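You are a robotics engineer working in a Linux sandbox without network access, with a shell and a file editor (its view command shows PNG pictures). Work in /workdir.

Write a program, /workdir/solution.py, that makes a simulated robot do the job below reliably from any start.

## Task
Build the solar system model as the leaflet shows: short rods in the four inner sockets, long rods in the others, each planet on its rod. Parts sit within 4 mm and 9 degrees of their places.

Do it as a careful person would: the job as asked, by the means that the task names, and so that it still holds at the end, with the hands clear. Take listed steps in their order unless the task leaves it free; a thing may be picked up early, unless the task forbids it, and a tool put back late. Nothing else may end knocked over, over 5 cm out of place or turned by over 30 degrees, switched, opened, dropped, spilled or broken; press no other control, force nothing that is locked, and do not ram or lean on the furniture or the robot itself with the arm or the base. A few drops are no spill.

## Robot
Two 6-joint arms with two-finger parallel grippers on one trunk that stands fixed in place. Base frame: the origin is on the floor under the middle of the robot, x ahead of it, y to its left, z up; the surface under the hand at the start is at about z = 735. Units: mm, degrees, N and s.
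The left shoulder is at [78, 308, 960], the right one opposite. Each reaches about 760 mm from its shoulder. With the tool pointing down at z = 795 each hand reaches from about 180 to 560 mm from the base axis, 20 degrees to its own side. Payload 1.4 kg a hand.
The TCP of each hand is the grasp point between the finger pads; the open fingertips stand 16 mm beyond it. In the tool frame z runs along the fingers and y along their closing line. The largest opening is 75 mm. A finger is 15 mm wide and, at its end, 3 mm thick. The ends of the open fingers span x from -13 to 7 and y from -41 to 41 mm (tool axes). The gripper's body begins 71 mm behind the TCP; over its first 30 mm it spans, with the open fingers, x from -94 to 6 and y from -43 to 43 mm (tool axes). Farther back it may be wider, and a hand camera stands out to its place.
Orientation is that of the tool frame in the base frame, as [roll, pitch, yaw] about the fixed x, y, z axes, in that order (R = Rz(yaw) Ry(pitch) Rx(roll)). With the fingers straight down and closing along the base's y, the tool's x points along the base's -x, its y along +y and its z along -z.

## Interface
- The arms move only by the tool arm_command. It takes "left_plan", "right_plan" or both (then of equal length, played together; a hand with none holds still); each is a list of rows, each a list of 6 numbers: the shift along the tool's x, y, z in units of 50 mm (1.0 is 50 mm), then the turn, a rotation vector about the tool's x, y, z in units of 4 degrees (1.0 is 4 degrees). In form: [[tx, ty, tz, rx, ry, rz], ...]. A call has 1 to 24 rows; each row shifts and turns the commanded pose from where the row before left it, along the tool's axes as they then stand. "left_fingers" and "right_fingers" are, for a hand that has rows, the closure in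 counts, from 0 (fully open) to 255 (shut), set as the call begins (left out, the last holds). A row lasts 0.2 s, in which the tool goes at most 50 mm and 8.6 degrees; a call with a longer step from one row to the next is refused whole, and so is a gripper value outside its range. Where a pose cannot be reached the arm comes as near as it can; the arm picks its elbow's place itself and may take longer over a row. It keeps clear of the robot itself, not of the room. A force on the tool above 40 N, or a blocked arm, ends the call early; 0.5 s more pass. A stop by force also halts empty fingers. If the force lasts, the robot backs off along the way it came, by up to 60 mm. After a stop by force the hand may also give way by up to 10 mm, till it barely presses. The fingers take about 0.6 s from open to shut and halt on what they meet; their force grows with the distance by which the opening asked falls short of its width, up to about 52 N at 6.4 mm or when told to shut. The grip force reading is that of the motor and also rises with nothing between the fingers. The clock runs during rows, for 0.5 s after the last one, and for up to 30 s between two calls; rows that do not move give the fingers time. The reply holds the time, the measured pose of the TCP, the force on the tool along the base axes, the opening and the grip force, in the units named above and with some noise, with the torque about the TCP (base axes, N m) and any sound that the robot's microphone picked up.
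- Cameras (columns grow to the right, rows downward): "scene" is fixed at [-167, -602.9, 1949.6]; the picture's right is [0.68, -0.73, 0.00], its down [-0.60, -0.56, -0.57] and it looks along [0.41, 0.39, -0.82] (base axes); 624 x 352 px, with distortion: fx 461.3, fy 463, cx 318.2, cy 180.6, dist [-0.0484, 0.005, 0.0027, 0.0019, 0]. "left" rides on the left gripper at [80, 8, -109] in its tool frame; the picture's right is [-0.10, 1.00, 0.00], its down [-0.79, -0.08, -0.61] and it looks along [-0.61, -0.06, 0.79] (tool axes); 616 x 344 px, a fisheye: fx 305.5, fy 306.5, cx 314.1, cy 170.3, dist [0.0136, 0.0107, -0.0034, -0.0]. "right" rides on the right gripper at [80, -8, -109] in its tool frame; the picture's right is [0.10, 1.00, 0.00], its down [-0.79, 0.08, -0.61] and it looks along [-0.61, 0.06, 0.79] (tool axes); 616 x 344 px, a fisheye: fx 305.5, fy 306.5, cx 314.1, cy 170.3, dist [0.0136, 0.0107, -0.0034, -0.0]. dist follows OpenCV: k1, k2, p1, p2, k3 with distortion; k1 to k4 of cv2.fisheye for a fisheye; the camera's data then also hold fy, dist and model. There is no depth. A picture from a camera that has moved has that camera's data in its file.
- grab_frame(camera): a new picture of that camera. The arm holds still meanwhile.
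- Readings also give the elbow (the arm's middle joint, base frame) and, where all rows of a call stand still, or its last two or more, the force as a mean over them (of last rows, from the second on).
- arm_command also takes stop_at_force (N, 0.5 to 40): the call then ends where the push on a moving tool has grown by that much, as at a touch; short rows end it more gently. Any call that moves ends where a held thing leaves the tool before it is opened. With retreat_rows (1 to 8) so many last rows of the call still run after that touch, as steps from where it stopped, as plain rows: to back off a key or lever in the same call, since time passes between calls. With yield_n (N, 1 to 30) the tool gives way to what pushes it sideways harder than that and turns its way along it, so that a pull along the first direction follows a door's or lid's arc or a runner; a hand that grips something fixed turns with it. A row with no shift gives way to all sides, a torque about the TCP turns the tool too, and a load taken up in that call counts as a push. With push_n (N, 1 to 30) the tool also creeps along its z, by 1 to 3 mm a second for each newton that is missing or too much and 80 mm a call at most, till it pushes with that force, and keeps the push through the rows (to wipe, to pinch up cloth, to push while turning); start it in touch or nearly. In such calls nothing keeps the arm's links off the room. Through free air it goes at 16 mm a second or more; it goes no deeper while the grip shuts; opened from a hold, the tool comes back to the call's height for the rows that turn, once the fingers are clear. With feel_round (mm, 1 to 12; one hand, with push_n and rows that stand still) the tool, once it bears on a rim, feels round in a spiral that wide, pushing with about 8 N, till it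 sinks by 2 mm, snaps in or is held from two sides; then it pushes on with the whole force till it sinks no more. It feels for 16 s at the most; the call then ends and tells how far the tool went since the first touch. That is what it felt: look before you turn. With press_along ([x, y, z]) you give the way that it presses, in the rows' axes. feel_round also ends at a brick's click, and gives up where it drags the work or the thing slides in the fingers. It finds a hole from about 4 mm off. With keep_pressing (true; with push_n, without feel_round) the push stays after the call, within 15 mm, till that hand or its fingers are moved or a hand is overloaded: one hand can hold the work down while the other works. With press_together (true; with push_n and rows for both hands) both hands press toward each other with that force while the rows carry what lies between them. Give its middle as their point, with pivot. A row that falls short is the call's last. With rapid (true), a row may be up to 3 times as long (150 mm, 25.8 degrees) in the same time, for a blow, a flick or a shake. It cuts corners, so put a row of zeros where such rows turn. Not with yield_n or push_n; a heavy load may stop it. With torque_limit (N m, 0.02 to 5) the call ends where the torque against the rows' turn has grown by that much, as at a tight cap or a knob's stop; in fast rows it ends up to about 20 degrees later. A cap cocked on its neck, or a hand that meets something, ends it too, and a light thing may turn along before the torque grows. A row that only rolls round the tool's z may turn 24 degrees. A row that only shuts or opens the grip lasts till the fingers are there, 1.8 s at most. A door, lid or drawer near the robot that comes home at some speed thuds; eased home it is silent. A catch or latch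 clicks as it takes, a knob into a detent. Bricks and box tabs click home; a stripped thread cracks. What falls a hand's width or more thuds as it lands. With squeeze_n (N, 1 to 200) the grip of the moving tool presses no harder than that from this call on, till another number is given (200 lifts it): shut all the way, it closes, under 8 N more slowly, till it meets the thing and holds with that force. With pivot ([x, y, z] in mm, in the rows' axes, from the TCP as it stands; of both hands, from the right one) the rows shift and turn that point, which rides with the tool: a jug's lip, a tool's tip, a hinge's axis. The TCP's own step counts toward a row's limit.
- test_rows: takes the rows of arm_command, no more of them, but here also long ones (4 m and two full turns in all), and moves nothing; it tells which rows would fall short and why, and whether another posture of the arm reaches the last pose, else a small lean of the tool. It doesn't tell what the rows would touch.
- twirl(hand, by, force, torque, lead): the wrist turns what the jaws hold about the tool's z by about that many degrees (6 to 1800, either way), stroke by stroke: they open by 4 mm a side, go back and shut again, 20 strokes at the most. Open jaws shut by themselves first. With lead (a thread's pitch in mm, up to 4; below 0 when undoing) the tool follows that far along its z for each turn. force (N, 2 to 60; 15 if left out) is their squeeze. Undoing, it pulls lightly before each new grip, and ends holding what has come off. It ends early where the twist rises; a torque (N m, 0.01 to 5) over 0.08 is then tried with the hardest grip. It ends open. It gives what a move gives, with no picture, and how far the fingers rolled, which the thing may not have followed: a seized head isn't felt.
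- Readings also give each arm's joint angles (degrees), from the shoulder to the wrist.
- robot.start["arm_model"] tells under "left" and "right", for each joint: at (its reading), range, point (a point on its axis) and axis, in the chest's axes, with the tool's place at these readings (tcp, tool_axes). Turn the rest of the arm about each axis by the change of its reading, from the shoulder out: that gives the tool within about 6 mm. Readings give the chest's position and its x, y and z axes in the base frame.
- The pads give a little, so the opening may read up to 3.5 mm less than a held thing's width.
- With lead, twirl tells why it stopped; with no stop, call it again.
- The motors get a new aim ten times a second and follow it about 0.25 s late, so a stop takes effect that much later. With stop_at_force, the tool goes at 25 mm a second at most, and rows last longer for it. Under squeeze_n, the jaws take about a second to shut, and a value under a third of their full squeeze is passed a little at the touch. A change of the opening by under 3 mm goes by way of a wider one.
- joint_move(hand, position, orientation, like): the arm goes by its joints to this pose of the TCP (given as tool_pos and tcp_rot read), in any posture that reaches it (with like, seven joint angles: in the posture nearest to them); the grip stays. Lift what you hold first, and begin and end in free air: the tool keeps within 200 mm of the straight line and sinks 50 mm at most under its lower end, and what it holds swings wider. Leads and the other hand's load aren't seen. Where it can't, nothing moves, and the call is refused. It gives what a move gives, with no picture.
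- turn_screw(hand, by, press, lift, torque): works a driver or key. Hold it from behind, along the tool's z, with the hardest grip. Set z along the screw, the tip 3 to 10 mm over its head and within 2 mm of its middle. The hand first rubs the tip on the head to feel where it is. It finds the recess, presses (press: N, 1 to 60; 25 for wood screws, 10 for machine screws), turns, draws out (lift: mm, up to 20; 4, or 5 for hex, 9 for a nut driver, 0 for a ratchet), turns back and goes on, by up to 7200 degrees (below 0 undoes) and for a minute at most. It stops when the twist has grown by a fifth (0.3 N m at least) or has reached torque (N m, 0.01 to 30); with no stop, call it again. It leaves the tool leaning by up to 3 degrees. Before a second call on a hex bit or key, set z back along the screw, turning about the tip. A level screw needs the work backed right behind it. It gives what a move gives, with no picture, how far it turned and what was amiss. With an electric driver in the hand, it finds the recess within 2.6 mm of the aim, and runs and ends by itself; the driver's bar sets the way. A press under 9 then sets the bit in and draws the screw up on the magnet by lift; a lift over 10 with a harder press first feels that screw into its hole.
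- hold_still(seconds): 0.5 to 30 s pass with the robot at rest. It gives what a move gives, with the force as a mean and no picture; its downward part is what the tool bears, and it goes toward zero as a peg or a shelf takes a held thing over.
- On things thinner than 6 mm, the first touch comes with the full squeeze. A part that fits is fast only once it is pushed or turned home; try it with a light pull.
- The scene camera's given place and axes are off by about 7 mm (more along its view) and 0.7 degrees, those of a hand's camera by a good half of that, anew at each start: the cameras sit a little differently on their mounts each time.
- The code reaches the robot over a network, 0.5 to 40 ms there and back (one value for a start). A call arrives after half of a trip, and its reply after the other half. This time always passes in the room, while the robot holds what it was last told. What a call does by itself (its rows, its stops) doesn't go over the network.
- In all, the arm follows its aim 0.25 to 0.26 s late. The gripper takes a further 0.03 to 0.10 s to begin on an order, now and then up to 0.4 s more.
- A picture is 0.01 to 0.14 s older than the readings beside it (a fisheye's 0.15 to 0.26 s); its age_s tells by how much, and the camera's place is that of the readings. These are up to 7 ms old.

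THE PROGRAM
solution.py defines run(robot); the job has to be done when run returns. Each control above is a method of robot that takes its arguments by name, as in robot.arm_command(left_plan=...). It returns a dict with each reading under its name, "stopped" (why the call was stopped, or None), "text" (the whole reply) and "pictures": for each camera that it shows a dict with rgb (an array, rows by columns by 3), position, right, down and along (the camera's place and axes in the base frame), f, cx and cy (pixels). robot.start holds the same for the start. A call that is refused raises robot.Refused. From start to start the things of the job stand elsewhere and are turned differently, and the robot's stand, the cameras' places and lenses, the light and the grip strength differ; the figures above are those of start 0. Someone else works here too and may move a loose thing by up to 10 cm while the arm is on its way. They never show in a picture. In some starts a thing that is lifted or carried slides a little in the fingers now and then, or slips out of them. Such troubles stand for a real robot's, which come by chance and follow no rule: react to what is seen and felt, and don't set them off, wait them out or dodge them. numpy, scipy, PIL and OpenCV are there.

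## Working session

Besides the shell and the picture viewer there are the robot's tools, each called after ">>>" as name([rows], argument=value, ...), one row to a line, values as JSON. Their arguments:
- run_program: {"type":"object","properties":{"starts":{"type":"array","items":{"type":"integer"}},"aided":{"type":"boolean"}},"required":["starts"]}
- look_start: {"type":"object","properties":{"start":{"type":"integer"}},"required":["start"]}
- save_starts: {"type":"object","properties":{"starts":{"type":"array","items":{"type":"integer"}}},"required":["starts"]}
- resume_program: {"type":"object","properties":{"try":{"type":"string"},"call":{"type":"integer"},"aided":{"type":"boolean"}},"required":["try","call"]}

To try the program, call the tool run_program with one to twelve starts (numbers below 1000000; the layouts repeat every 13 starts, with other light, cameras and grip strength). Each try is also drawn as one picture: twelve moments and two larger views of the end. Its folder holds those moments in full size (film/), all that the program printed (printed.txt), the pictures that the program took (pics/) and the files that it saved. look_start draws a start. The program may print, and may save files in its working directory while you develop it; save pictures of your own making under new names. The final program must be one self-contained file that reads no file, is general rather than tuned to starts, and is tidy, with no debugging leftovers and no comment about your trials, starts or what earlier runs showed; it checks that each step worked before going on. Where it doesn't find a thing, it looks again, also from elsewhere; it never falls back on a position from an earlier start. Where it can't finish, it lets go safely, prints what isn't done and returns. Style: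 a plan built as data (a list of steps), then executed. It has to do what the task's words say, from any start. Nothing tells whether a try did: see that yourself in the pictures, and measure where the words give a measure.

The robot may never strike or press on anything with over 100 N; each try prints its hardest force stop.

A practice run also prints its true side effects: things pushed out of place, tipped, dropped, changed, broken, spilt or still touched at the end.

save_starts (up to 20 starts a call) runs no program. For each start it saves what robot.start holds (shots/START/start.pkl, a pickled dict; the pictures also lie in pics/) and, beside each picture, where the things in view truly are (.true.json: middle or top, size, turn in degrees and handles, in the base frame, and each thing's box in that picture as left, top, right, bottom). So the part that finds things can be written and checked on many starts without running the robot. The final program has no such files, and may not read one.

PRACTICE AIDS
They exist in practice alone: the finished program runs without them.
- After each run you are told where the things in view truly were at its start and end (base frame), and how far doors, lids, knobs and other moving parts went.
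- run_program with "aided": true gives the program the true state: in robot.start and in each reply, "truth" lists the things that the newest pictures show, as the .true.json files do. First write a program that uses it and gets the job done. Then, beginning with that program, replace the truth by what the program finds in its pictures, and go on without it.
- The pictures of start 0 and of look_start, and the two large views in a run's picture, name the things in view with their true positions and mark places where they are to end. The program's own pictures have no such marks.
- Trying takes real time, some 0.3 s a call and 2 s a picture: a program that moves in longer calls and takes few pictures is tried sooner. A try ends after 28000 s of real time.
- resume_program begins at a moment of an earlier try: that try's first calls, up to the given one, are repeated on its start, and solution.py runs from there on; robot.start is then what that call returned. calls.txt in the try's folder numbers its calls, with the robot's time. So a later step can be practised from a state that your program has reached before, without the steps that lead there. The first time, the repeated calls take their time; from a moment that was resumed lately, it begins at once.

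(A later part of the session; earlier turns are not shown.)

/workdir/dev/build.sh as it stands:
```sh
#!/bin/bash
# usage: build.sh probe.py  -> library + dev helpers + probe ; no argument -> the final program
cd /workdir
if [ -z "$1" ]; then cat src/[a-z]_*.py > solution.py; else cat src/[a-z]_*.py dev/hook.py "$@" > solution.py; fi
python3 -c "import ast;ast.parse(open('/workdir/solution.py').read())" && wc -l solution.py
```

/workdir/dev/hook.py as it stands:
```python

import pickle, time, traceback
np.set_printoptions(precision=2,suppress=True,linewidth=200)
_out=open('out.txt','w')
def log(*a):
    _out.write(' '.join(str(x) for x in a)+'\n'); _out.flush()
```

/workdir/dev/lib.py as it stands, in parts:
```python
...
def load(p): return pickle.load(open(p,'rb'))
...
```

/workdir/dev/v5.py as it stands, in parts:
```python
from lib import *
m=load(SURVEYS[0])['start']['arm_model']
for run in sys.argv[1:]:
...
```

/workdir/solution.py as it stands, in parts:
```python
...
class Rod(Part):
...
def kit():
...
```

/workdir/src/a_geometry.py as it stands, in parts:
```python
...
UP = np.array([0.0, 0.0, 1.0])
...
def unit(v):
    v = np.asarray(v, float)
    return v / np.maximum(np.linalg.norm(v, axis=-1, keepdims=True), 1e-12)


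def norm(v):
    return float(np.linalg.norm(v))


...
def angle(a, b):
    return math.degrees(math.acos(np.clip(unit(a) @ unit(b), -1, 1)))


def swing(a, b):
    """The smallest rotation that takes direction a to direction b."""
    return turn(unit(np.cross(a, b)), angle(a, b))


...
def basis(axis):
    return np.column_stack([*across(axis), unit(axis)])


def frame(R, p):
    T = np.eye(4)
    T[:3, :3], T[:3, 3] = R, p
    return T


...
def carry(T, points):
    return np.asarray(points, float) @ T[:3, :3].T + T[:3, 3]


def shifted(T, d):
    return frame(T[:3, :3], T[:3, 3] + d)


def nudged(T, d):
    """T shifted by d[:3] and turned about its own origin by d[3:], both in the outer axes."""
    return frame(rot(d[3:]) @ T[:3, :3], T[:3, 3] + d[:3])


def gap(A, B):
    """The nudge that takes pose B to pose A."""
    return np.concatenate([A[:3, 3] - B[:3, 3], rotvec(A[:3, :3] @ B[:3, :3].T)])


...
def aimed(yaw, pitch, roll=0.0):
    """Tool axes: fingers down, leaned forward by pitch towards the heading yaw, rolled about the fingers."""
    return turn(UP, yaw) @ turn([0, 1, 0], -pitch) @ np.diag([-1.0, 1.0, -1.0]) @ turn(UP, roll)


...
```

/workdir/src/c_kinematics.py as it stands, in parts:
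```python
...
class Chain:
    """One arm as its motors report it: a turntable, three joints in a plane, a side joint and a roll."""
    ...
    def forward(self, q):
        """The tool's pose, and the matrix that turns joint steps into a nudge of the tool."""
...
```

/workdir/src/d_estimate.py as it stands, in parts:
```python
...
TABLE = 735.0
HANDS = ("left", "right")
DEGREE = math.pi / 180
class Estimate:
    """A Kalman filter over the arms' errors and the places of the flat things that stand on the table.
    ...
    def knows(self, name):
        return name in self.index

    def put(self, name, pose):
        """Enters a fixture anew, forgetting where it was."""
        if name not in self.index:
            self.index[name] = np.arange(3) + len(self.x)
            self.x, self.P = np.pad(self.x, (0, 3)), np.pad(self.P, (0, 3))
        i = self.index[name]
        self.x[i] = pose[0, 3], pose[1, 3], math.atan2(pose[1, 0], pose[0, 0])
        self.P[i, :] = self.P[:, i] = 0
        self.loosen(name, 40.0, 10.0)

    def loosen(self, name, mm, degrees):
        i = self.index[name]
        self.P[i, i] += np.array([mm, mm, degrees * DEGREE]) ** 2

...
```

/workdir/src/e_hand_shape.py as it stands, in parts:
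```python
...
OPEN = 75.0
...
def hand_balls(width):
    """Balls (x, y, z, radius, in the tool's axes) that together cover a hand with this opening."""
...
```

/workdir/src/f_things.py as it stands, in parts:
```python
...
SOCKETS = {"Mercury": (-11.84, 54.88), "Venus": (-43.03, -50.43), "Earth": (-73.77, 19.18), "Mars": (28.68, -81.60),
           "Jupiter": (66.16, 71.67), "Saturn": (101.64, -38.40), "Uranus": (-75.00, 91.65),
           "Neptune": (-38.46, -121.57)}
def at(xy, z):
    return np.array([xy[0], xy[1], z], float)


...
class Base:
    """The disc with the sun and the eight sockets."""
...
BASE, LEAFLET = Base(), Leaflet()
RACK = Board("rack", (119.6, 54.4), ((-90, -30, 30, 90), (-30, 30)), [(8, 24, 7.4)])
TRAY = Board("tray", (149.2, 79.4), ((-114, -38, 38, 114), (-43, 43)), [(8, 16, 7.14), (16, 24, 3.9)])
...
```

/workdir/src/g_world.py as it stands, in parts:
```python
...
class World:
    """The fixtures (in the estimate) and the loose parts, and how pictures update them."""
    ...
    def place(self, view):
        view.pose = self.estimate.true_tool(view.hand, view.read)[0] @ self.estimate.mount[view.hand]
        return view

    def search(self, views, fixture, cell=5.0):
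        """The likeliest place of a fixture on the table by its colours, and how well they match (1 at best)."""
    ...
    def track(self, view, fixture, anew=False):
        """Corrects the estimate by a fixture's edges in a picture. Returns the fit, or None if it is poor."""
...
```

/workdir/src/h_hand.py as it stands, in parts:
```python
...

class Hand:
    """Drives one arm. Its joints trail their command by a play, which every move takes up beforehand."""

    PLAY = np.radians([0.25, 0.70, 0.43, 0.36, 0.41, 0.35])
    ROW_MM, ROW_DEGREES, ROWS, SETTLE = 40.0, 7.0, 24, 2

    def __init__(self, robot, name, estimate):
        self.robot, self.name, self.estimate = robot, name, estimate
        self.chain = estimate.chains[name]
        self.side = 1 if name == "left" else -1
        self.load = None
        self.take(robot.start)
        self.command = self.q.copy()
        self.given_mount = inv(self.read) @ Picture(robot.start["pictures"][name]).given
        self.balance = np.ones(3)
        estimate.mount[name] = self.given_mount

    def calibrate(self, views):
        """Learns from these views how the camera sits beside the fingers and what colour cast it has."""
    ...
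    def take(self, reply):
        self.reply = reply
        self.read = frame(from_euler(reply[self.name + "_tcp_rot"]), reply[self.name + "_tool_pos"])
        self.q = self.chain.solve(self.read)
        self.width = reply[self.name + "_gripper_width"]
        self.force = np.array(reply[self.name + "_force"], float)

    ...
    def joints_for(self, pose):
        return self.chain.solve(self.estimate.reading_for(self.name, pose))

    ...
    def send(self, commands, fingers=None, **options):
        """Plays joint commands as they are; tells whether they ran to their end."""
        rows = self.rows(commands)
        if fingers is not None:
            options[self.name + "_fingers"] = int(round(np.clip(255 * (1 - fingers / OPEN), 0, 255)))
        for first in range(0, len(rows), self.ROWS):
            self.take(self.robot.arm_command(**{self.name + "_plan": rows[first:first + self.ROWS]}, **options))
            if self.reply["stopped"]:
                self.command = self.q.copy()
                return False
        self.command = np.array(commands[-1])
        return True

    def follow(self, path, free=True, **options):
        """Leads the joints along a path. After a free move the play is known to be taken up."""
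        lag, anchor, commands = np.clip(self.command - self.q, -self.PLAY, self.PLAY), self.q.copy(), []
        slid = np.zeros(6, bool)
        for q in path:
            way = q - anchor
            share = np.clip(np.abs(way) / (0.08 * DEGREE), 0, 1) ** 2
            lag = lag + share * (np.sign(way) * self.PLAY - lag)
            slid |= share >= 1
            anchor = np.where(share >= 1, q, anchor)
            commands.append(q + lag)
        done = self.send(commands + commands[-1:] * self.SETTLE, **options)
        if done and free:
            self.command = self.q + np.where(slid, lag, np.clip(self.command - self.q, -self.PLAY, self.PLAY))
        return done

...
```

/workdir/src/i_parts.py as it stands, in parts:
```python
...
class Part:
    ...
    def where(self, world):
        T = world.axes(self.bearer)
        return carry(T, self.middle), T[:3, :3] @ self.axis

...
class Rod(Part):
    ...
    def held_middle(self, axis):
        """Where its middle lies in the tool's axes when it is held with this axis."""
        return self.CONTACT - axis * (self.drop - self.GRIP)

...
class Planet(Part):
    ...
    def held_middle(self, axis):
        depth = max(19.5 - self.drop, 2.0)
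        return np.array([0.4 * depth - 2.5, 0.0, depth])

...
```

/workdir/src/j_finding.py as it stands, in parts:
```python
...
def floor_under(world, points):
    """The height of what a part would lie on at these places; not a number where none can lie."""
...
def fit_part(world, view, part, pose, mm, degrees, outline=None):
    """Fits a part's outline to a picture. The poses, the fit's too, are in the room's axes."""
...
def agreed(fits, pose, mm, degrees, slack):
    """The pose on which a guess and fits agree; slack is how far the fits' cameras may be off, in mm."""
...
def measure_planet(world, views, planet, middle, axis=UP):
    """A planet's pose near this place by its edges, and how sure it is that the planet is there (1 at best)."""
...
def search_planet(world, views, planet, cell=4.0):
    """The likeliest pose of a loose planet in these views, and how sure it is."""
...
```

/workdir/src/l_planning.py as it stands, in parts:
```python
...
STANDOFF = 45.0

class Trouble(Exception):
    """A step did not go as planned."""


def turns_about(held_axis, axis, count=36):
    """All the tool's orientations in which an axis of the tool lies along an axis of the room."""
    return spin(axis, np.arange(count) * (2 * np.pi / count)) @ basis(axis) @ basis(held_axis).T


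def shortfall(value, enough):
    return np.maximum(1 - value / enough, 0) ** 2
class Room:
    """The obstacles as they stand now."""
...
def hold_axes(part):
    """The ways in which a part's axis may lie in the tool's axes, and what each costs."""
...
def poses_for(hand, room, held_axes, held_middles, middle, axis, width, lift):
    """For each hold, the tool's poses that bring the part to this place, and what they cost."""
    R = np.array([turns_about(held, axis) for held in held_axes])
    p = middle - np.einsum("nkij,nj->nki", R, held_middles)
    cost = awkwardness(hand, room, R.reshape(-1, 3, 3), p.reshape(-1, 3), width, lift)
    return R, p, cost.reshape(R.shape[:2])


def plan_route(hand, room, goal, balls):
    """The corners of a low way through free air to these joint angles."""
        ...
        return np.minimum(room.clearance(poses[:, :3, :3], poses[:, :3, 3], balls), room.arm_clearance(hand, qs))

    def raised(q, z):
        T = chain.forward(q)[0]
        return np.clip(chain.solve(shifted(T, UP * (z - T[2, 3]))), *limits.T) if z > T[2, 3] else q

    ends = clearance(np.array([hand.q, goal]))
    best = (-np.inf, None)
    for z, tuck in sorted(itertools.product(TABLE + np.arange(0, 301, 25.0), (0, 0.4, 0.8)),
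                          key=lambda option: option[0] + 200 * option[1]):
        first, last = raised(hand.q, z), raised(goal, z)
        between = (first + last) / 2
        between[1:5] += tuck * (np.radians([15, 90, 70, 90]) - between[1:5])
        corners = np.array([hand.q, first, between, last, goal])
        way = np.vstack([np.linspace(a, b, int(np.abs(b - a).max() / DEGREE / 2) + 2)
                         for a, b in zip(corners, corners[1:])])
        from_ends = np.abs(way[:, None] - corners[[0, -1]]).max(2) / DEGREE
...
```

View /workdir/v/a.png

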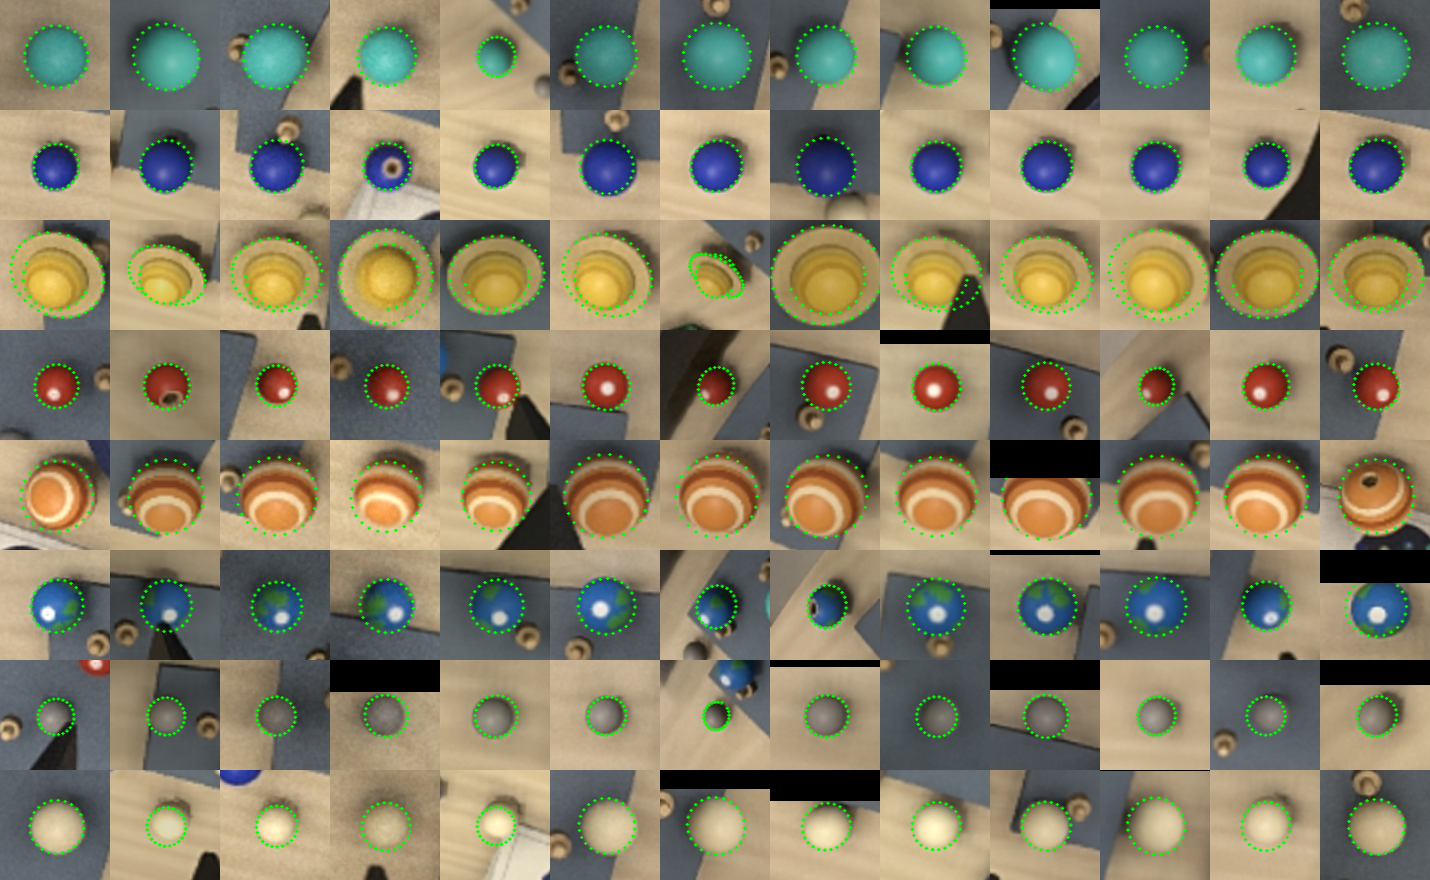

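```bash
cd /workdir; python3 - <<'E'
p='/workdir/src/h_hand.py'; s=open(p).read()
old=s[s.index("    def follow(self"):]
new='''    def follow(self, path, trust, **options):
        """Leads the joints along a path. That share of the miss at its end is put down to the command."""
        lag, anchor, commands = np.clip(self.command - self.q, -self.PLAY, self.PLAY), self.q.copy(), []
        for q in path:
            share = np.clip(np.abs(q - anchor) / (0.08 * DEGREE), 0, 1) ** 2
            lag = lag + share * (np.sign(q - anchor) * self.PLAY - lag)
            anchor = np.where(share >= 1, q, anchor)
            commands.append(q + lag)
        self.send(commands + commands[-1:] * self.SETTLE, **options)
        miss = gap(self.read, self.chain.forward(path[-1])[0])
        self.command += (1.0 if trust and norm(miss[:3]) > 5 else trust) * (self.q - path[-1])

    def glide(self, corners, pace=1.0, trust=0.6, **options):
        """Goes through these joint angles, starting and ending each call gently."""
        corners = np.array([self.q, *corners])
        steps = [gap(self.chain.forward(b)[0], self.chain.forward(a)[0]) for a, b in zip(corners, corners[1:])]
        lengths = [max(norm(s[:3]) / self.ROW_MM, norm(s[3:]) / DEGREE / self.ROW_DEGREES,
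                       np.abs(d).max() / DEGREE / 9, 1e-6) for s, d in zip(steps, np.diff(corners, axis=0))]
        along = np.concatenate([[0], np.cumsum(lengths)]) / pace
        calls = int(along[-1] / (self.ROWS - self.SETTLE - 4)) + 1
        rows = np.arange(int(along[-1] / calls) + 4)
        speeds = np.minimum(np.minimum(rows + 0.5, rows[::-1] + 0.4) / 2, 1)
        for call in range(calls):
            marks = (call + np.cumsum(speeds) / speeds.sum()) * along[-1] / calls
            self.follow(np.stack([np.interp(marks, along, column) for column in corners.T], 1), trust, **options)

    def line(self, pose, pace=0.25, **options):
        """Takes the tool straight to a pose."""
        start = self.pose
        way = gap(pose, start)
        count = int(max(norm(way[:3]) / 15, norm(way[3:]) / DEGREE / 5)) + 1
        self.glide([self.joints_for(nudged(start, way * (i + 1) / count)) for i in range(count)], pace, **options)

    def stroke(self, pose, trust):
        """Comes down to a pose with a run-up for every joint, so that each arrives from the same side."""
        end, top = self.joints_for(pose), self.joints_for(shifted(pose, UP * 9))
        way = np.where(np.abs(end - top) > 0.03 * DEGREE, np.sign(end - top), 1) * 0.7 * DEGREE
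        self.follow([self.joints_for(shifted(self.pose, UP * 9))] + [top - way * k for k in (1, 1, 0.6, 0.25, 0)]
                    + [top + (end - top) * k for k in (0.3, 0.6, 0.85, 1)], trust)

    def lower(self, mm):
        """Goes on down after a stroke. Returns how far the tool went."""
        start = self.pose
        way = self.joints_for(shifted(start, -UP * mm)) - self.joints_for(start)
        shares = np.linspace(0, 1, int(mm / 2.5) + 2)[1:]
        self.send([self.command + way * share for share in [*shares, *[1] * self.SETTLE]])
        return start[2, 3] - self.pose[2, 3]

    def grip(self, width):
        """Moves the fingers with the arm at ease."""
        self.send([self.q] * 3, fingers=width)
'''
s=s.replace(old,new)
s=s.replace('''        """Plays joint commands as they are; tells whether they ran to their end."""''','''        """Plays joint commands as they are."""''')
s=s.replace('''                return False
        self.command = np.array(commands[-1])
        return True
''','''                raise Stopped(self.reply["stopped"])
        self.command = np.array(commands[-1])
''')
s=s.replace('''class Hand:
''','''class Trouble(Exception):
    """A step did not go as planned."""


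class Stopped(Trouble):
    """The robot ended a move early."""


class Hand:
''')
open(p,'w').write(s)
p='/workdir/src/l_planning.py'; s=open(p).read()
s=s.replace('''class Trouble(Exception):
    """A step did not go as planned."""


''','').replace("TABLE + np.arange(0, 301, 25.0)","TABLE + np.arange(75, 301, 25.0)")
s+='''

class Grasp:
    """A way to take a part and bring it somewhere: the tool's axes at both ends and the openings there."""

    def __init__(self, cost=np.inf, hand=None, part=None, held=None, take=None, leave=None, opening=None):
        self.cost, self.hand, self.part = cost, hand, part
        self.held, self.take, self.leave, self.opening = held, take, leave, opening

    def pose(self, world):
        return frame(self.take, self.part.where(world)[0] - self.take @ self.held)


def opening_for(part, spare):
    return min(part.width + spare, OPEN)


def plan_grasp(world, parts, place):
    """The best way to bring one of these like parts upright to a place."""
    axes, costs = hold_axes(parts[0])
    middles = np.array([parts[0].held_middle(axis) for axis in axes])
    best = Grasp()
    for hand in world.hands.values():
        leaves, _, at_place = poses_for(hand, Room(world), axes, middles, place, UP, opening_for(parts[0], 12), 35)
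        fixed = costs + at_place.min(1) + 0.3 * (not hand.busy)
        for part, (spare, extra) in itertools.product(parts, ((16, 0), (8, 3))):
            some = np.flatnonzero(fixed + extra < best.cost)
            if len(some):
                takes, _, at_part = poses_for(hand, Room(world, [part]), axes[some], middles[some],
                                              *part.where(world), opening_for(part, spare), part.depth + 10)
                k = np.argmin(fixed[some] + at_part.min(1))
                i = some[k]
                best = min(best, Grasp(fixed[i] + extra + at_part[k].min(), hand, part, middles[i],
                                       takes[k, at_part[k].argmin()], leaves[i, at_place[i].argmin()],
                                       opening_for(part, spare)), key=lambda grasp: grasp.cost)
    return best
'''
open(p,'w').write(s)
p='/workdir/src/h_hand.py'; s=open(p).read()
s=s.replace("        self.load = None\n","        self.load, self.busy = None, True\n"); open(p,'w').write(s)
E
cat > src/m_job.py <<'E'


# ---------------------------------------------------------------- the job

VANTAGES = [("right", (330, -350, 960), 80, 0, OPEN), ("right", (400, -330, 970), 0, 10, 0),
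            ("right", (420, -170, 1000), 15, 25, 0), ("right", (330, -70, 980), 25, 5, 0),
            ("left", (350, 90, 980), -20, 5, OPEN), ("left", (340, 260, 990), 0, 5, 0),
            ("left", (420, 130, 1010), -10, 25, 0)]


class Job:
    def __init__(self, robot):
        chest = np.array([0.0, 0.0, 960.0])
        self.estimate = Estimate({name: Chain(robot.start["arm_model"][name], chest) for name in HANDS})
        self.world = World(self.estimate)
        self.hands = self.world.hands = {name: Hand(robot, name, self.estimate) for name in HANDS}
        self.rods, self.planets = kit()
        self.world.parts = self.rods + list(self.planets.values())
        self.standing = {}

    # ---- getting about and looking

    def travel(self, hand, pose, fingers=None, alone=True):
        for other in self.hands.values():
            if alone and other is not hand and other.busy:
                self.park(other)
        hand.busy = True
        balls = np.vstack([hand_balls(max(hand.width, fingers or 0))] + ([hand.load.balls()] if hand.load else []))
        for pace in (1.0, 0.5, 0.5):
            try:
                hand.glide(plan_route(hand, Room(self.world), hand.joints_for(pose), balls), pace, fingers=fingers)
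            except Stopped:
                self.check_load(hand)
            if norm(gap(hand.pose, pose)[:3]) < 5:
                return
        raise Trouble("the arm does not get there")

    def park(self, hand):
        self.travel(hand, frame(aimed(0, 5), [290, 470 * hand.side, 1020]), alone=False)
        hand.busy = False

    def look(self, hand, needed=None):
        view = hand.look()
        for fixture in (BASE, RACK, TRAY):
            if not self.world.track(view, fixture) and fixture is needed:
                raise Trouble(f"the {fixture.name} is not where it was")
        return self.world.place(view)

    def survey(self):
        views = []
        for name, position, yaw, pitch, fingers in VANTAGES:
            self.travel(self.hands[name], frame(aimed(yaw, pitch), position), fingers)
            views.append(self.hands[name].look())
        for name in ("right", "left"):
            own = [view for view in views if view.hand == name]
            self.hands[name].calibrate(own)
            found = sorted(((*self.world.search([view], BASE), view) for view in own), key=lambda hit: -hit[0])
            for _, pose, view in found:
                anew = not self.estimate.knows(BASE.name)
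                if anew:
                    self.estimate.put(BASE.name, pose)
                self.world.track(view, BASE, anew)
        for fixture in (TRAY, RACK, LEAFLET):
            self.estimate.put(fixture.name, self.world.search(views, fixture)[1], 10, 3.5)
            for view in views:
                self.world.track(view, fixture)
        views = [self.world.place(view) for view in views]
        for rod, xy in zip(self.rods, RACK.places):
            rod.put(self.world, RACK.name, carry(self.world.axes(RACK.name), at(xy, RACK.TOP + rod.drop)), UP, True)
        for name in ("Uranus", "Neptune", "Saturn", "Mars", "Jupiter", "Earth", "Mercury", "Venus"):
            pose, sure = search_planet(self.world, views, self.planets[name])
            self.lay(self.planets[name], pose)

    def lay(self, planet, pose):
        on_peg = floor_under(self.world, pose[None, :3, 3])[0] > TABLE + TRAY.TOP + 4
        planet.put(self.world, TRAY.name if on_peg else "table", pose[:3, 3], UP if on_peg else pose[:3, 2], on_peg)

    # ---- taking a part

    def check_load(self, hand):
        if hand.load and abs(hand.width + 1.3 - hand.load.width) > 4:
            hand.load.bearer, hand.load = None, None
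            raise Trouble("the part is not between the fingers")

    def pick(self, grasp):
        hand, part = grasp.hand, grasp.part
        self.travel(hand, shifted(grasp.pose(self.world), -STANDOFF * grasp.take[:, 2]), grasp.opening)
        view = self.look(hand, RACK if part.bearer == RACK.name else None)
        if isinstance(part, Planet):
            pose, sure = measure_planet(self.world, [view], part, *part.where(self.world))
            if sure < 0.2:
                raise Trouble(f"{part.name} is not where it was")
            self.lay(part, pose)
        hand.line(grasp.pose(self.world))
        hand.grip(0)
        self.look(hand)
        part.put(self.world, hand.name, *part.where(self.world))
        part.middle[1] = 0
        if part.level_grip:
            part.axis = unit(part.axis * [1, 0, 1])
        hand.load = part
        self.check_load(hand)
        hand.line(shifted(hand.pose, UP * (part.depth + 12)), 0.15)
        self.watch(hand)

    def watch(self, hand, needed=None):
        """Looks at what the hand holds and at what lies beyond it."""
        self.check_load(hand)
        part, view = hand.load, self.look(hand, needed)
        middle, axis = part.where(self.world)
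        pose, degrees = frame(basis(axis), middle), 3.0 if part.width > 2 * part.radius else 0.1
        fit = fit_part(self.world, view, part, pose, 1.5, degrees)
        if fit.share > 0.5:
            pose = agreed([fit], pose, 0.7, degrees, 0.15)
            part.put(self.world, hand.name, pose[:3, 3], pose[:3, 2])

    # ---- fitting a part

    def place_of(self, part, name):
        """Where the middle of this rod or planet is to end."""
        foot = Base.SOCKET_TOP - Rod.depth
        if isinstance(part, Planet):
            foot += self.standing[name].length - part.depth
        return carry(self.world.axes(BASE.name), at(SOCKETS[name], foot + part.drop))

    def seat(self, hand, R, name):
        part = hand.load
        R = swing(R @ part.axis, UP) @ R

        def pose(height, offset=0):
            return frame(R, self.place_of(part, name) + UP * height + offset - R @ part.middle)

        def miss(offset=0):
            middle, axis = part.where(self.world)
            return middle - axis * part.drop - (self.place_of(part, name) + offset - UP * part.drop)

        self.travel(hand, pose(part.depth + 18))
        self.watch(hand, BASE)
        side = unit(R[:, 1] * [1, 1, 0])
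        strokes = 0
        for ahead, aside in ((0, 0), (0, 0), (1.5, 0), (-1.5, 0), (0, 1.5), (0, -1.5)):
            offset = ahead * np.cross(side, UP) + aside * side
            for count in range(6):
                strokes += 1
                hand.stroke(pose(part.depth + (2.5 if strokes > 1 else 5), offset), max(1 / strokes, 0.35))
                self.watch(hand, BASE)
                if norm(miss(offset)[:2]) < 0.6 + 0.1 * count:
                    break
            way = miss()[2] - part.depth + 5
            if hand.lower(way) > way - 2.5:
                hand.lower(miss()[2] + 3)
                self.watch(hand)
                if miss()[2] < 2.5:
                    return
                hand.line(shifted(hand.pose, UP * (part.depth + 5 - miss()[2])), 0.15, trust=0)
        raise Trouble(f"the {part.name} does not go home")

    def release(self, hand, bearer, fitted):
        part = hand.load
        hand.grip(opening_for(part, 12))
        part.put(self.world, bearer, *part.where(self.world), fitted)
        hand.load = None
        hand.line(shifted(hand.pose, -STANDOFF * hand.pose[:3, 2]))

    def fit(self, parts, name):
        grasp = plan_grasp(self.world, parts, self.place_of(parts[0], name))
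        if grasp.hand is None:
            raise Trouble("there is no way to take it")
        self.pick(grasp)
        self.seat(grasp.hand, grasp.leave, name)
        self.release(grasp.hand, BASE.name, True)
        grasp.part.put(self.world, BASE.name, self.place_of(grasp.part, name), UP, True)
        self.look(grasp.hand)
        return grasp.part

    def stand_rod(self, name, kind):
        self.standing[name] = self.fit([rod for rod in self.rods if rod.name == kind and rod.bearer == "rack"], name)

    def mount_planet(self, name):
        self.fit([self.planets[name]], name)
E
python3 - <<'E'
p='/workdir/src/d_estimate.py'; s=open(p).read()
s=s.replace("def put(self, name, pose):","def put(self, name, pose, mm=40.0, degrees=10.0):").replace("self.loosen(name, 40.0, 10.0)","self.loosen(name, mm, degrees)")
open(p,'w').write(s)
E
cat > dev/spy.py <<'E'

TN={'small grey':'Mercury','cream':'Venus','blue and green':'Earth','red':'Mars','striped orange':'Jupiter','ringed yellow':'Saturn','teal':'Uranus','dark blue':'Neptune'}
class Spy:
    """dev: counts calls, logs pictures' meta data"""
    def __init__(s,robot): s.robot=robot; s.start=robot.start; s.n=0; s.t=0; s.truth=[]; s.pics=[]; s.job=None; s.depth=0; s.cpu=time.process_time()
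    def __getattr__(s,name):
        def call(**k):
            r=getattr(s.robot,name)(**k); s.n+=1; s.t=r.get('time',s.t)
            if name=='grab_frame': s.truth=r.get('truth') or []; s.data={a:b for a,b in r['pictures'][k['camera']].items() if a!='rgb'}
            if r.get('stopped'): log('   !!',s.n,r['stopped'])
            for l in r.get('text','').splitlines():
                if not l.startswith(('left','right','chest','time','stopped','truth')) and name=='arm_command' and l.strip(): log('   ..',s.n,l[:200])
            return r
        return call
SPY=None
def say(*a): log(f'{SPY.n:4d} {SPY.t:6.0f}'+' '*SPY.depth,*a)
def after(cls,name,post=None,pre=None):
    f=getattr(cls,name) if not isinstance(cls,dict) else cls[name]
    def g(*a,**k):
        if pre: pre(*a,**k)
        SPY.depth+=1
        try: r=f(*a,**k)
        except Trouble as e:
            if not hasattr(e,'said'): e.said=1; say('TROUBLE in',name,e)
            raise
        finally: SPY.depth-=1
        if post: post(r,*a,**k)
        return r
    if isinstance(cls,dict): cls[name]=g
    else: setattr(cls,name,g)
def true_of(part,W):
    n=[t for t in SPY.truth if TN.get(t['name'].replace(' planet',''),t['name'])==part.name]
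    if not n or not part.bearer: return ''
    t=min(n,key=lambda t:norm(t['centre']-part.where(W)[0])); return f"true {t['centre']} tilt {t['tilt']} z {t['foot_top_z']}"
def note_view(v,tag):
    W=SPY.job.world; h=W.hands[v.hand]
    SPY.pics.append(dict(n=SPY.n,tag=tag,hand=v.hand,data=SPY.data,width=v.width,pose=v.pose,mount=W.estimate.mount[v.hand],balance=h.balance,truth=SPY.truth,tools={k:x.pose for k,x in W.hands.items()},
        fixtures={f.name:T for f,T in W.fixtures()},parts=[(p.name,p.bearer,*p.where(W),p.fitted) for p in W.parts if p.bearer]))
def tip_miss(job,h):
    p=h.load; m,a=p.where(job.world); t=m-a*p.drop; B=job.world.axes('base')
    n=min(SOCKETS,key=lambda n:norm((carry(B,at(SOCKETS[n],0))-t)[:2])); d=t-carry(B,at(SOCKETS[n],18+(0 if isinstance(p,Rod) else (60 if n in('Mercury','Venus','Earth','Mars') else 95)-p.depth)))
    side=unit(h.pose[:3,1]*[1,1,0]); return np.array([d@np.cross(side,UP),d@side,d[2]])
def spy_on(robot):
    global SPY
    SPY=Spy(robot); G=globals()
    after(Job,'__init__',lambda r,j,*a:setattr(SPY,'job',j))
    after(Job,'look',lambda v,j,h,*a,**k:note_view(v,sys._getframe(2).f_code.co_name))
    after(Job,'travel',lambda r,j,h,p,*a,**k:say('travel',h.name,p[:3,3].round(0),'err',gap(h.pose,p)[:3]))
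    after(Job,'watch',lambda r,j,h,*a,**k:say('watch',h.load.middle,h.load.axis,'miss',tip_miss(j,h),'w',h.width,true_of(h.load,j.world)))
    after(Hand,'lower',lambda r,h,mm:say(f'lower {mm:.1f} went {r:.1f} miss',tip_miss(SPY.job,h) if h.load else '','F',h.force))
    after(Hand,'line',lambda r,h,p,*a,**k:say('line err',gap(h.pose,p)[:3],'F',h.force))
    after(Hand,'grip',lambda r,h,w:say('grip',w,h.width))
    after(Job,'pick',None,lambda j,g:say('PICK',g.part.name,g.hand.name,f'cost {g.cost:.1f} open {g.opening} pitch {angle(g.take[:,2],-UP):.0f}',g.part.where(j.world)[0].round(0),g.part.bearer))
    after(Job,'release',lambda r,j,h,*a,**k:say('released'))
    after(Job,'seat')
    after(G,'fit_part',lambda f,W,v,p,T,*a,**k:p.bearer in HANDS and say(f'fit {f.hits}/{f.seen}',np.bincount(f.parts),W.hands[p.bearer].pose[:3,:3].T@(f.pose[:3,3]-T[:3,3])))
    after(G,'measure_planet',lambda r,W,V,p,m,*a,**k:say('measure',p.name,len(V),r[0][:3,3],'moved',r[0][:3,3]-m,f'tilt {angle(r[0][:3,2],UP):.0f} sure {r[1]:.2f}',true_of(p,W)))
    return SPY
def spy_end():
    say('END cpu',round(time.process_time()-SPY.cpu)); pickle.dump(dict(pics=SPY.pics),open('log.pkl','wb'))
E
sed -i 's/import pickle, time, traceback/import pickle, time, traceback, sys/' dev/hook.py
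cat > dev/p11.py <<'E'
def run(robot):
  robot=spy_on(robot); job=Job(robot)
  try:
    job.survey(); N=list(SOCKETS)
    for act,*a in [('stand_rod',n,'short rod') for n in N[:4]]+[('mount_planet',n) for n in N[:4]]+[('stand_rod',n,'long rod') for n in N[4:]]+[('mount_planet',n) for n in N[4:]]:
        say('=====',act,*a)
        try: getattr(job,act)(*a)
        except (Trouble,KeyError) as e:
            for h in job.hands.values():
                if h.load:
                    h.line(shifted(h.pose,UP*30)); p=h.load
                    job.travel(h,frame(aimed(0,10),[330,h.side*470,765 if isinstance(p,Planet) else 830])); job.release(h,'table',False)
    for h in job.hands.values(): job.park(h)
  except Exception: log(traceback.format_exc())
  spy_end()
E
dev/build.sh dev/spy.py dev/p11.py; ls runs/012_start5/pics | head
```

```text
1682 solution.py
000_left.json
000_left.png
000_right.json
000_right.png
000_scene.json
000_scene.png
004_right.json
004_right.png
006_right.json
006_right.png
```

>>> run_program(starts=[5,8,10], aided=true)

```text
start 5: the program ran to its end; ended at 728 s after 428 calls; force stops 0; side effects: none; picture: runs/015_start5/film.png
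truly, at the start (base frame, mm): solar system base middle [374.0, -17.0, 766.0], turned -91.0 degrees; short rod middle [301.0, 242.0, 773.0], turned -91.0 degrees; small grey planet middle [282.0, -437.0, 746.0], turned 73.0 degrees; short rod middle [301.0, 182.0, 773.0], turned -91.0 degrees; cream planet middle [415.0, -252.0, 758.0], turned -170.0 degrees; short rod middle [361.0, 242.0, 773.0], turned -91.0 degrees; blue and green planet middle [251.0, -348.0, 758.0], turned -19.0 degrees; short rod middle [361.0, 182.0, 773.0], turned -91.0 degrees; red planet middle [230.0, -257.0, 748.0], turned 143.0 degrees; long rod middle [421.0, 241.0, 790.0], turned -91.0 degrees; striped orange planet middle [509.0, -277.0, 776.0], turned -90.0 degrees; long rod middle [421.0, 181.0, 790.0], turned -91.0 degrees; ringed yellow planet middle [494.0, -445.0, 754.0], turned 169.0 degrees; long rod middle [481.0, 240.0, 790.0], turned -91.0 degrees; teal planet middle [337.0, -258.0, 761.0], turned 6.0 degrees; long rod middle [481.0, 180.0, 790.0], turned -91.0 degrees
truly, at the end (base frame, mm): solar system base middle [374.0, -17.0, 766.0], turned -91.0 degrees; short rod middle [361.0, 37.0, 783.0], turned -120.0 degrees; small grey planet middle [361.0, 38.0, 813.0], turned 153.0 degrees; short rod middle [357.0, -109.0, 757.0], turned -150.0 degrees; cream planet middle [331.0, -67.0, 784.0], turned -101.0 degrees; short rod middle [300.0, 1.0, 783.0], turned -131.0 degrees; blue and green planet middle [300.0, 1.0, 817.0], turned 91.0 degrees; short rod middle [383.0, -215.0, 739.0], turned -136.0 degrees; red planet middle [402.0, -98.0, 782.0], turned 113.0 degrees; long rod middle [297.0, 73.0, 800.0], turned -119.0 degrees; striped orange planet middle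 [438.0, 56.0, 861.0], turned -50.0 degrees; long rod middle [438.0, 56.0, 800.0], turned -100.0 degrees; ringed yellow planet middle [507.0, -417.0, 755.0], turned -51.0 degrees; long rod middle [338.0, -139.0, 800.0], turned -140.0 degrees; teal planet middle [297.0, 73.0, 855.0], turned -23.0 degrees; long rod middle [476.0, -53.0, 800.0], turned -110.0 degrees

start 8: the program ran to its end; ended at 791 s after 459 calls; force stops 0; side effects: none; picture: runs/015_start8/film.png
truly, at the start (base frame, mm): solar system base middle [406.0, 79.0, 766.0], turned -93.0 degrees; short rod middle [316.0, 342.0, 773.0], turned -89.0 degrees; small grey planet middle [309.0, -222.0, 754.0], turned 30.0 degrees; short rod middle [317.0, 282.0, 773.0], turned -89.0 degrees; cream planet middle [564.0, -257.0, 750.0], turned 72.0 degrees; short rod middle [376.0, 343.0, 773.0], turned -89.0 degrees; blue and green planet middle [258.0, -270.0, 758.0], turned 107.0 degrees; short rod middle [377.0, 283.0, 773.0], turned -89.0 degrees; red planet middle [232.0, -333.0, 748.0], turned -59.0 degrees; long rod middle [436.0, 344.0, 790.0], turned -89.0 degrees; striped orange planet middle [541.0, -152.0, 768.0], turned -178.0 degrees; long rod middle [437.0, 285.0, 790.0], turned -89.0 degrees; ringed yellow planet middle [542.0, -334.0, 754.0], turned -6.0 degrees; long rod middle [496.0, 346.0, 790.0], turned -89.0 degrees; teal planet middle [250.0, -120.0, 753.0], turned 129.0 degrees; long rod middle [497.0, 286.0, 790.0], turned -89.0 degrees
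truly, at the end (base frame, mm): solar system base middle [406.0, 79.0, 766.0], turned -93.0 degrees; short rod middle [411.0, 133.0, 783.0], turned -129.0 degrees; small grey planet middle [394.0, 135.0, 780.0], turned 71.0 degrees; short rod middle [363.0, 30.0, 783.0], turned -129.0 degrees; cream planet middle [363.0, 30.0, 817.0], turned 123.0 degrees; short rod middle [361.0, 86.0, 774.0], turned -125.0 degrees; blue and green planet middle [333.0, 100.0, 784.0], turned 37.0 degrees; short rod middle [434.0, -2.0, 783.0], turned -129.0 degrees; red planet middle [434.0, -2.0, 815.0], turned 121.0 degrees; long rod middle [332.0, 171.0, 800.0], turned -129.0 degrees; striped orange planet middle [541.0, -152.0, 768.0], turned -178.0 degrees; long rod middle [507.0, 41.0, 800.0], turned -119.0 degrees; ringed yellow planet middle [507.0, 40.0, 856.0], turned -115.0 degrees; long rod middle [367.0, -41.0, 800.0], turned -149.0 degrees; teal planet middle [332.0, 171.0, 855.0], turned 178.0 degrees; long rod middle [472.0, 150.0, 800.0], turned -109.0 degrees

start 10: the program ran to its end; ended at 791 s after 463 calls; force stops 0; side effects: none; picture: runs/015_start10/film.png
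truly, at the start (base frame, mm): solar system base middle [409.0, -24.0, 766.0], turned -91.0 degrees; short rod middle [308.0, 253.0, 773.0], turned -94.0 degrees; small grey planet middle [322.0, -444.0, 746.0], turned 78.0 degrees; short rod middle [304.0, 194.0, 773.0], turned -94.0 degrees; cream planet middle [408.0, -214.0, 750.0], turned 67.0 degrees; short rod middle [368.0, 249.0, 773.0], turned -94.0 degrees; blue and green planet middle [255.0, -317.0, 758.0], turned -113.0 degrees; short rod middle [364.0, 189.0, 773.0], turned -94.0 degrees; red planet middle [227.0, -237.0, 748.0], turned -147.0 degrees; long rod middle [428.0, 244.0, 790.0], turned -94.0 degrees; striped orange planet middle [526.0, -300.0, 768.0], turned -179.0 degrees; long rod middle [424.0, 185.0, 790.0], turned -94.0 degrees; ringed yellow planet middle [455.0, -459.0, 754.0], turned 167.0 degrees; long rod middle [488.0, 240.0, 790.0], turned -94.0 degrees; teal planet middle [352.0, -301.0, 761.0], turned -137.0 degrees; long rod middle [483.0, 180.0, 790.0], turned -94.0 degrees
truly, at the end (base frame, mm): solar system base middle [409.0, -24.0, 766.0], turned -91.0 degrees; short rod middle [395.0, 31.0, 783.0], turned -124.0 degrees; small grey planet middle [395.0, 31.0, 813.0], turned 148.0 degrees; short rod middle [402.0, -87.0, 757.0], turned -91.0 degrees; cream planet middle [367.0, -76.0, 784.0], turned 18.0 degrees; short rod middle [335.0, -7.0, 783.0], turned -134.0 degrees; blue and green planet middle [335.0, -7.0, 817.0], turned -13.0 degrees; short rod middle [465.0, -139.0, 757.0], turned -161.0 degrees; red planet middle [439.0, -103.0, 782.0], turned 154.0 degrees; long rod middle [472.0, 50.0, 800.0], turned -114.0 degrees; striped orange planet middle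 [471.0, 50.0, 861.0], turned -119.0 degrees; long rod middle [330.0, 65.0, 800.0], turned -114.0 degrees; ringed yellow planet middle [511.0, -58.0, 856.0], turned -162.0 degrees; long rod middle [511.0, -58.0, 800.0], turned -124.0 degrees; teal planet middle [330.0, 65.0, 855.0], turned -27.0 degrees; long rod middle [374.0, -146.0, 800.0], turned -138.0 degrees
```

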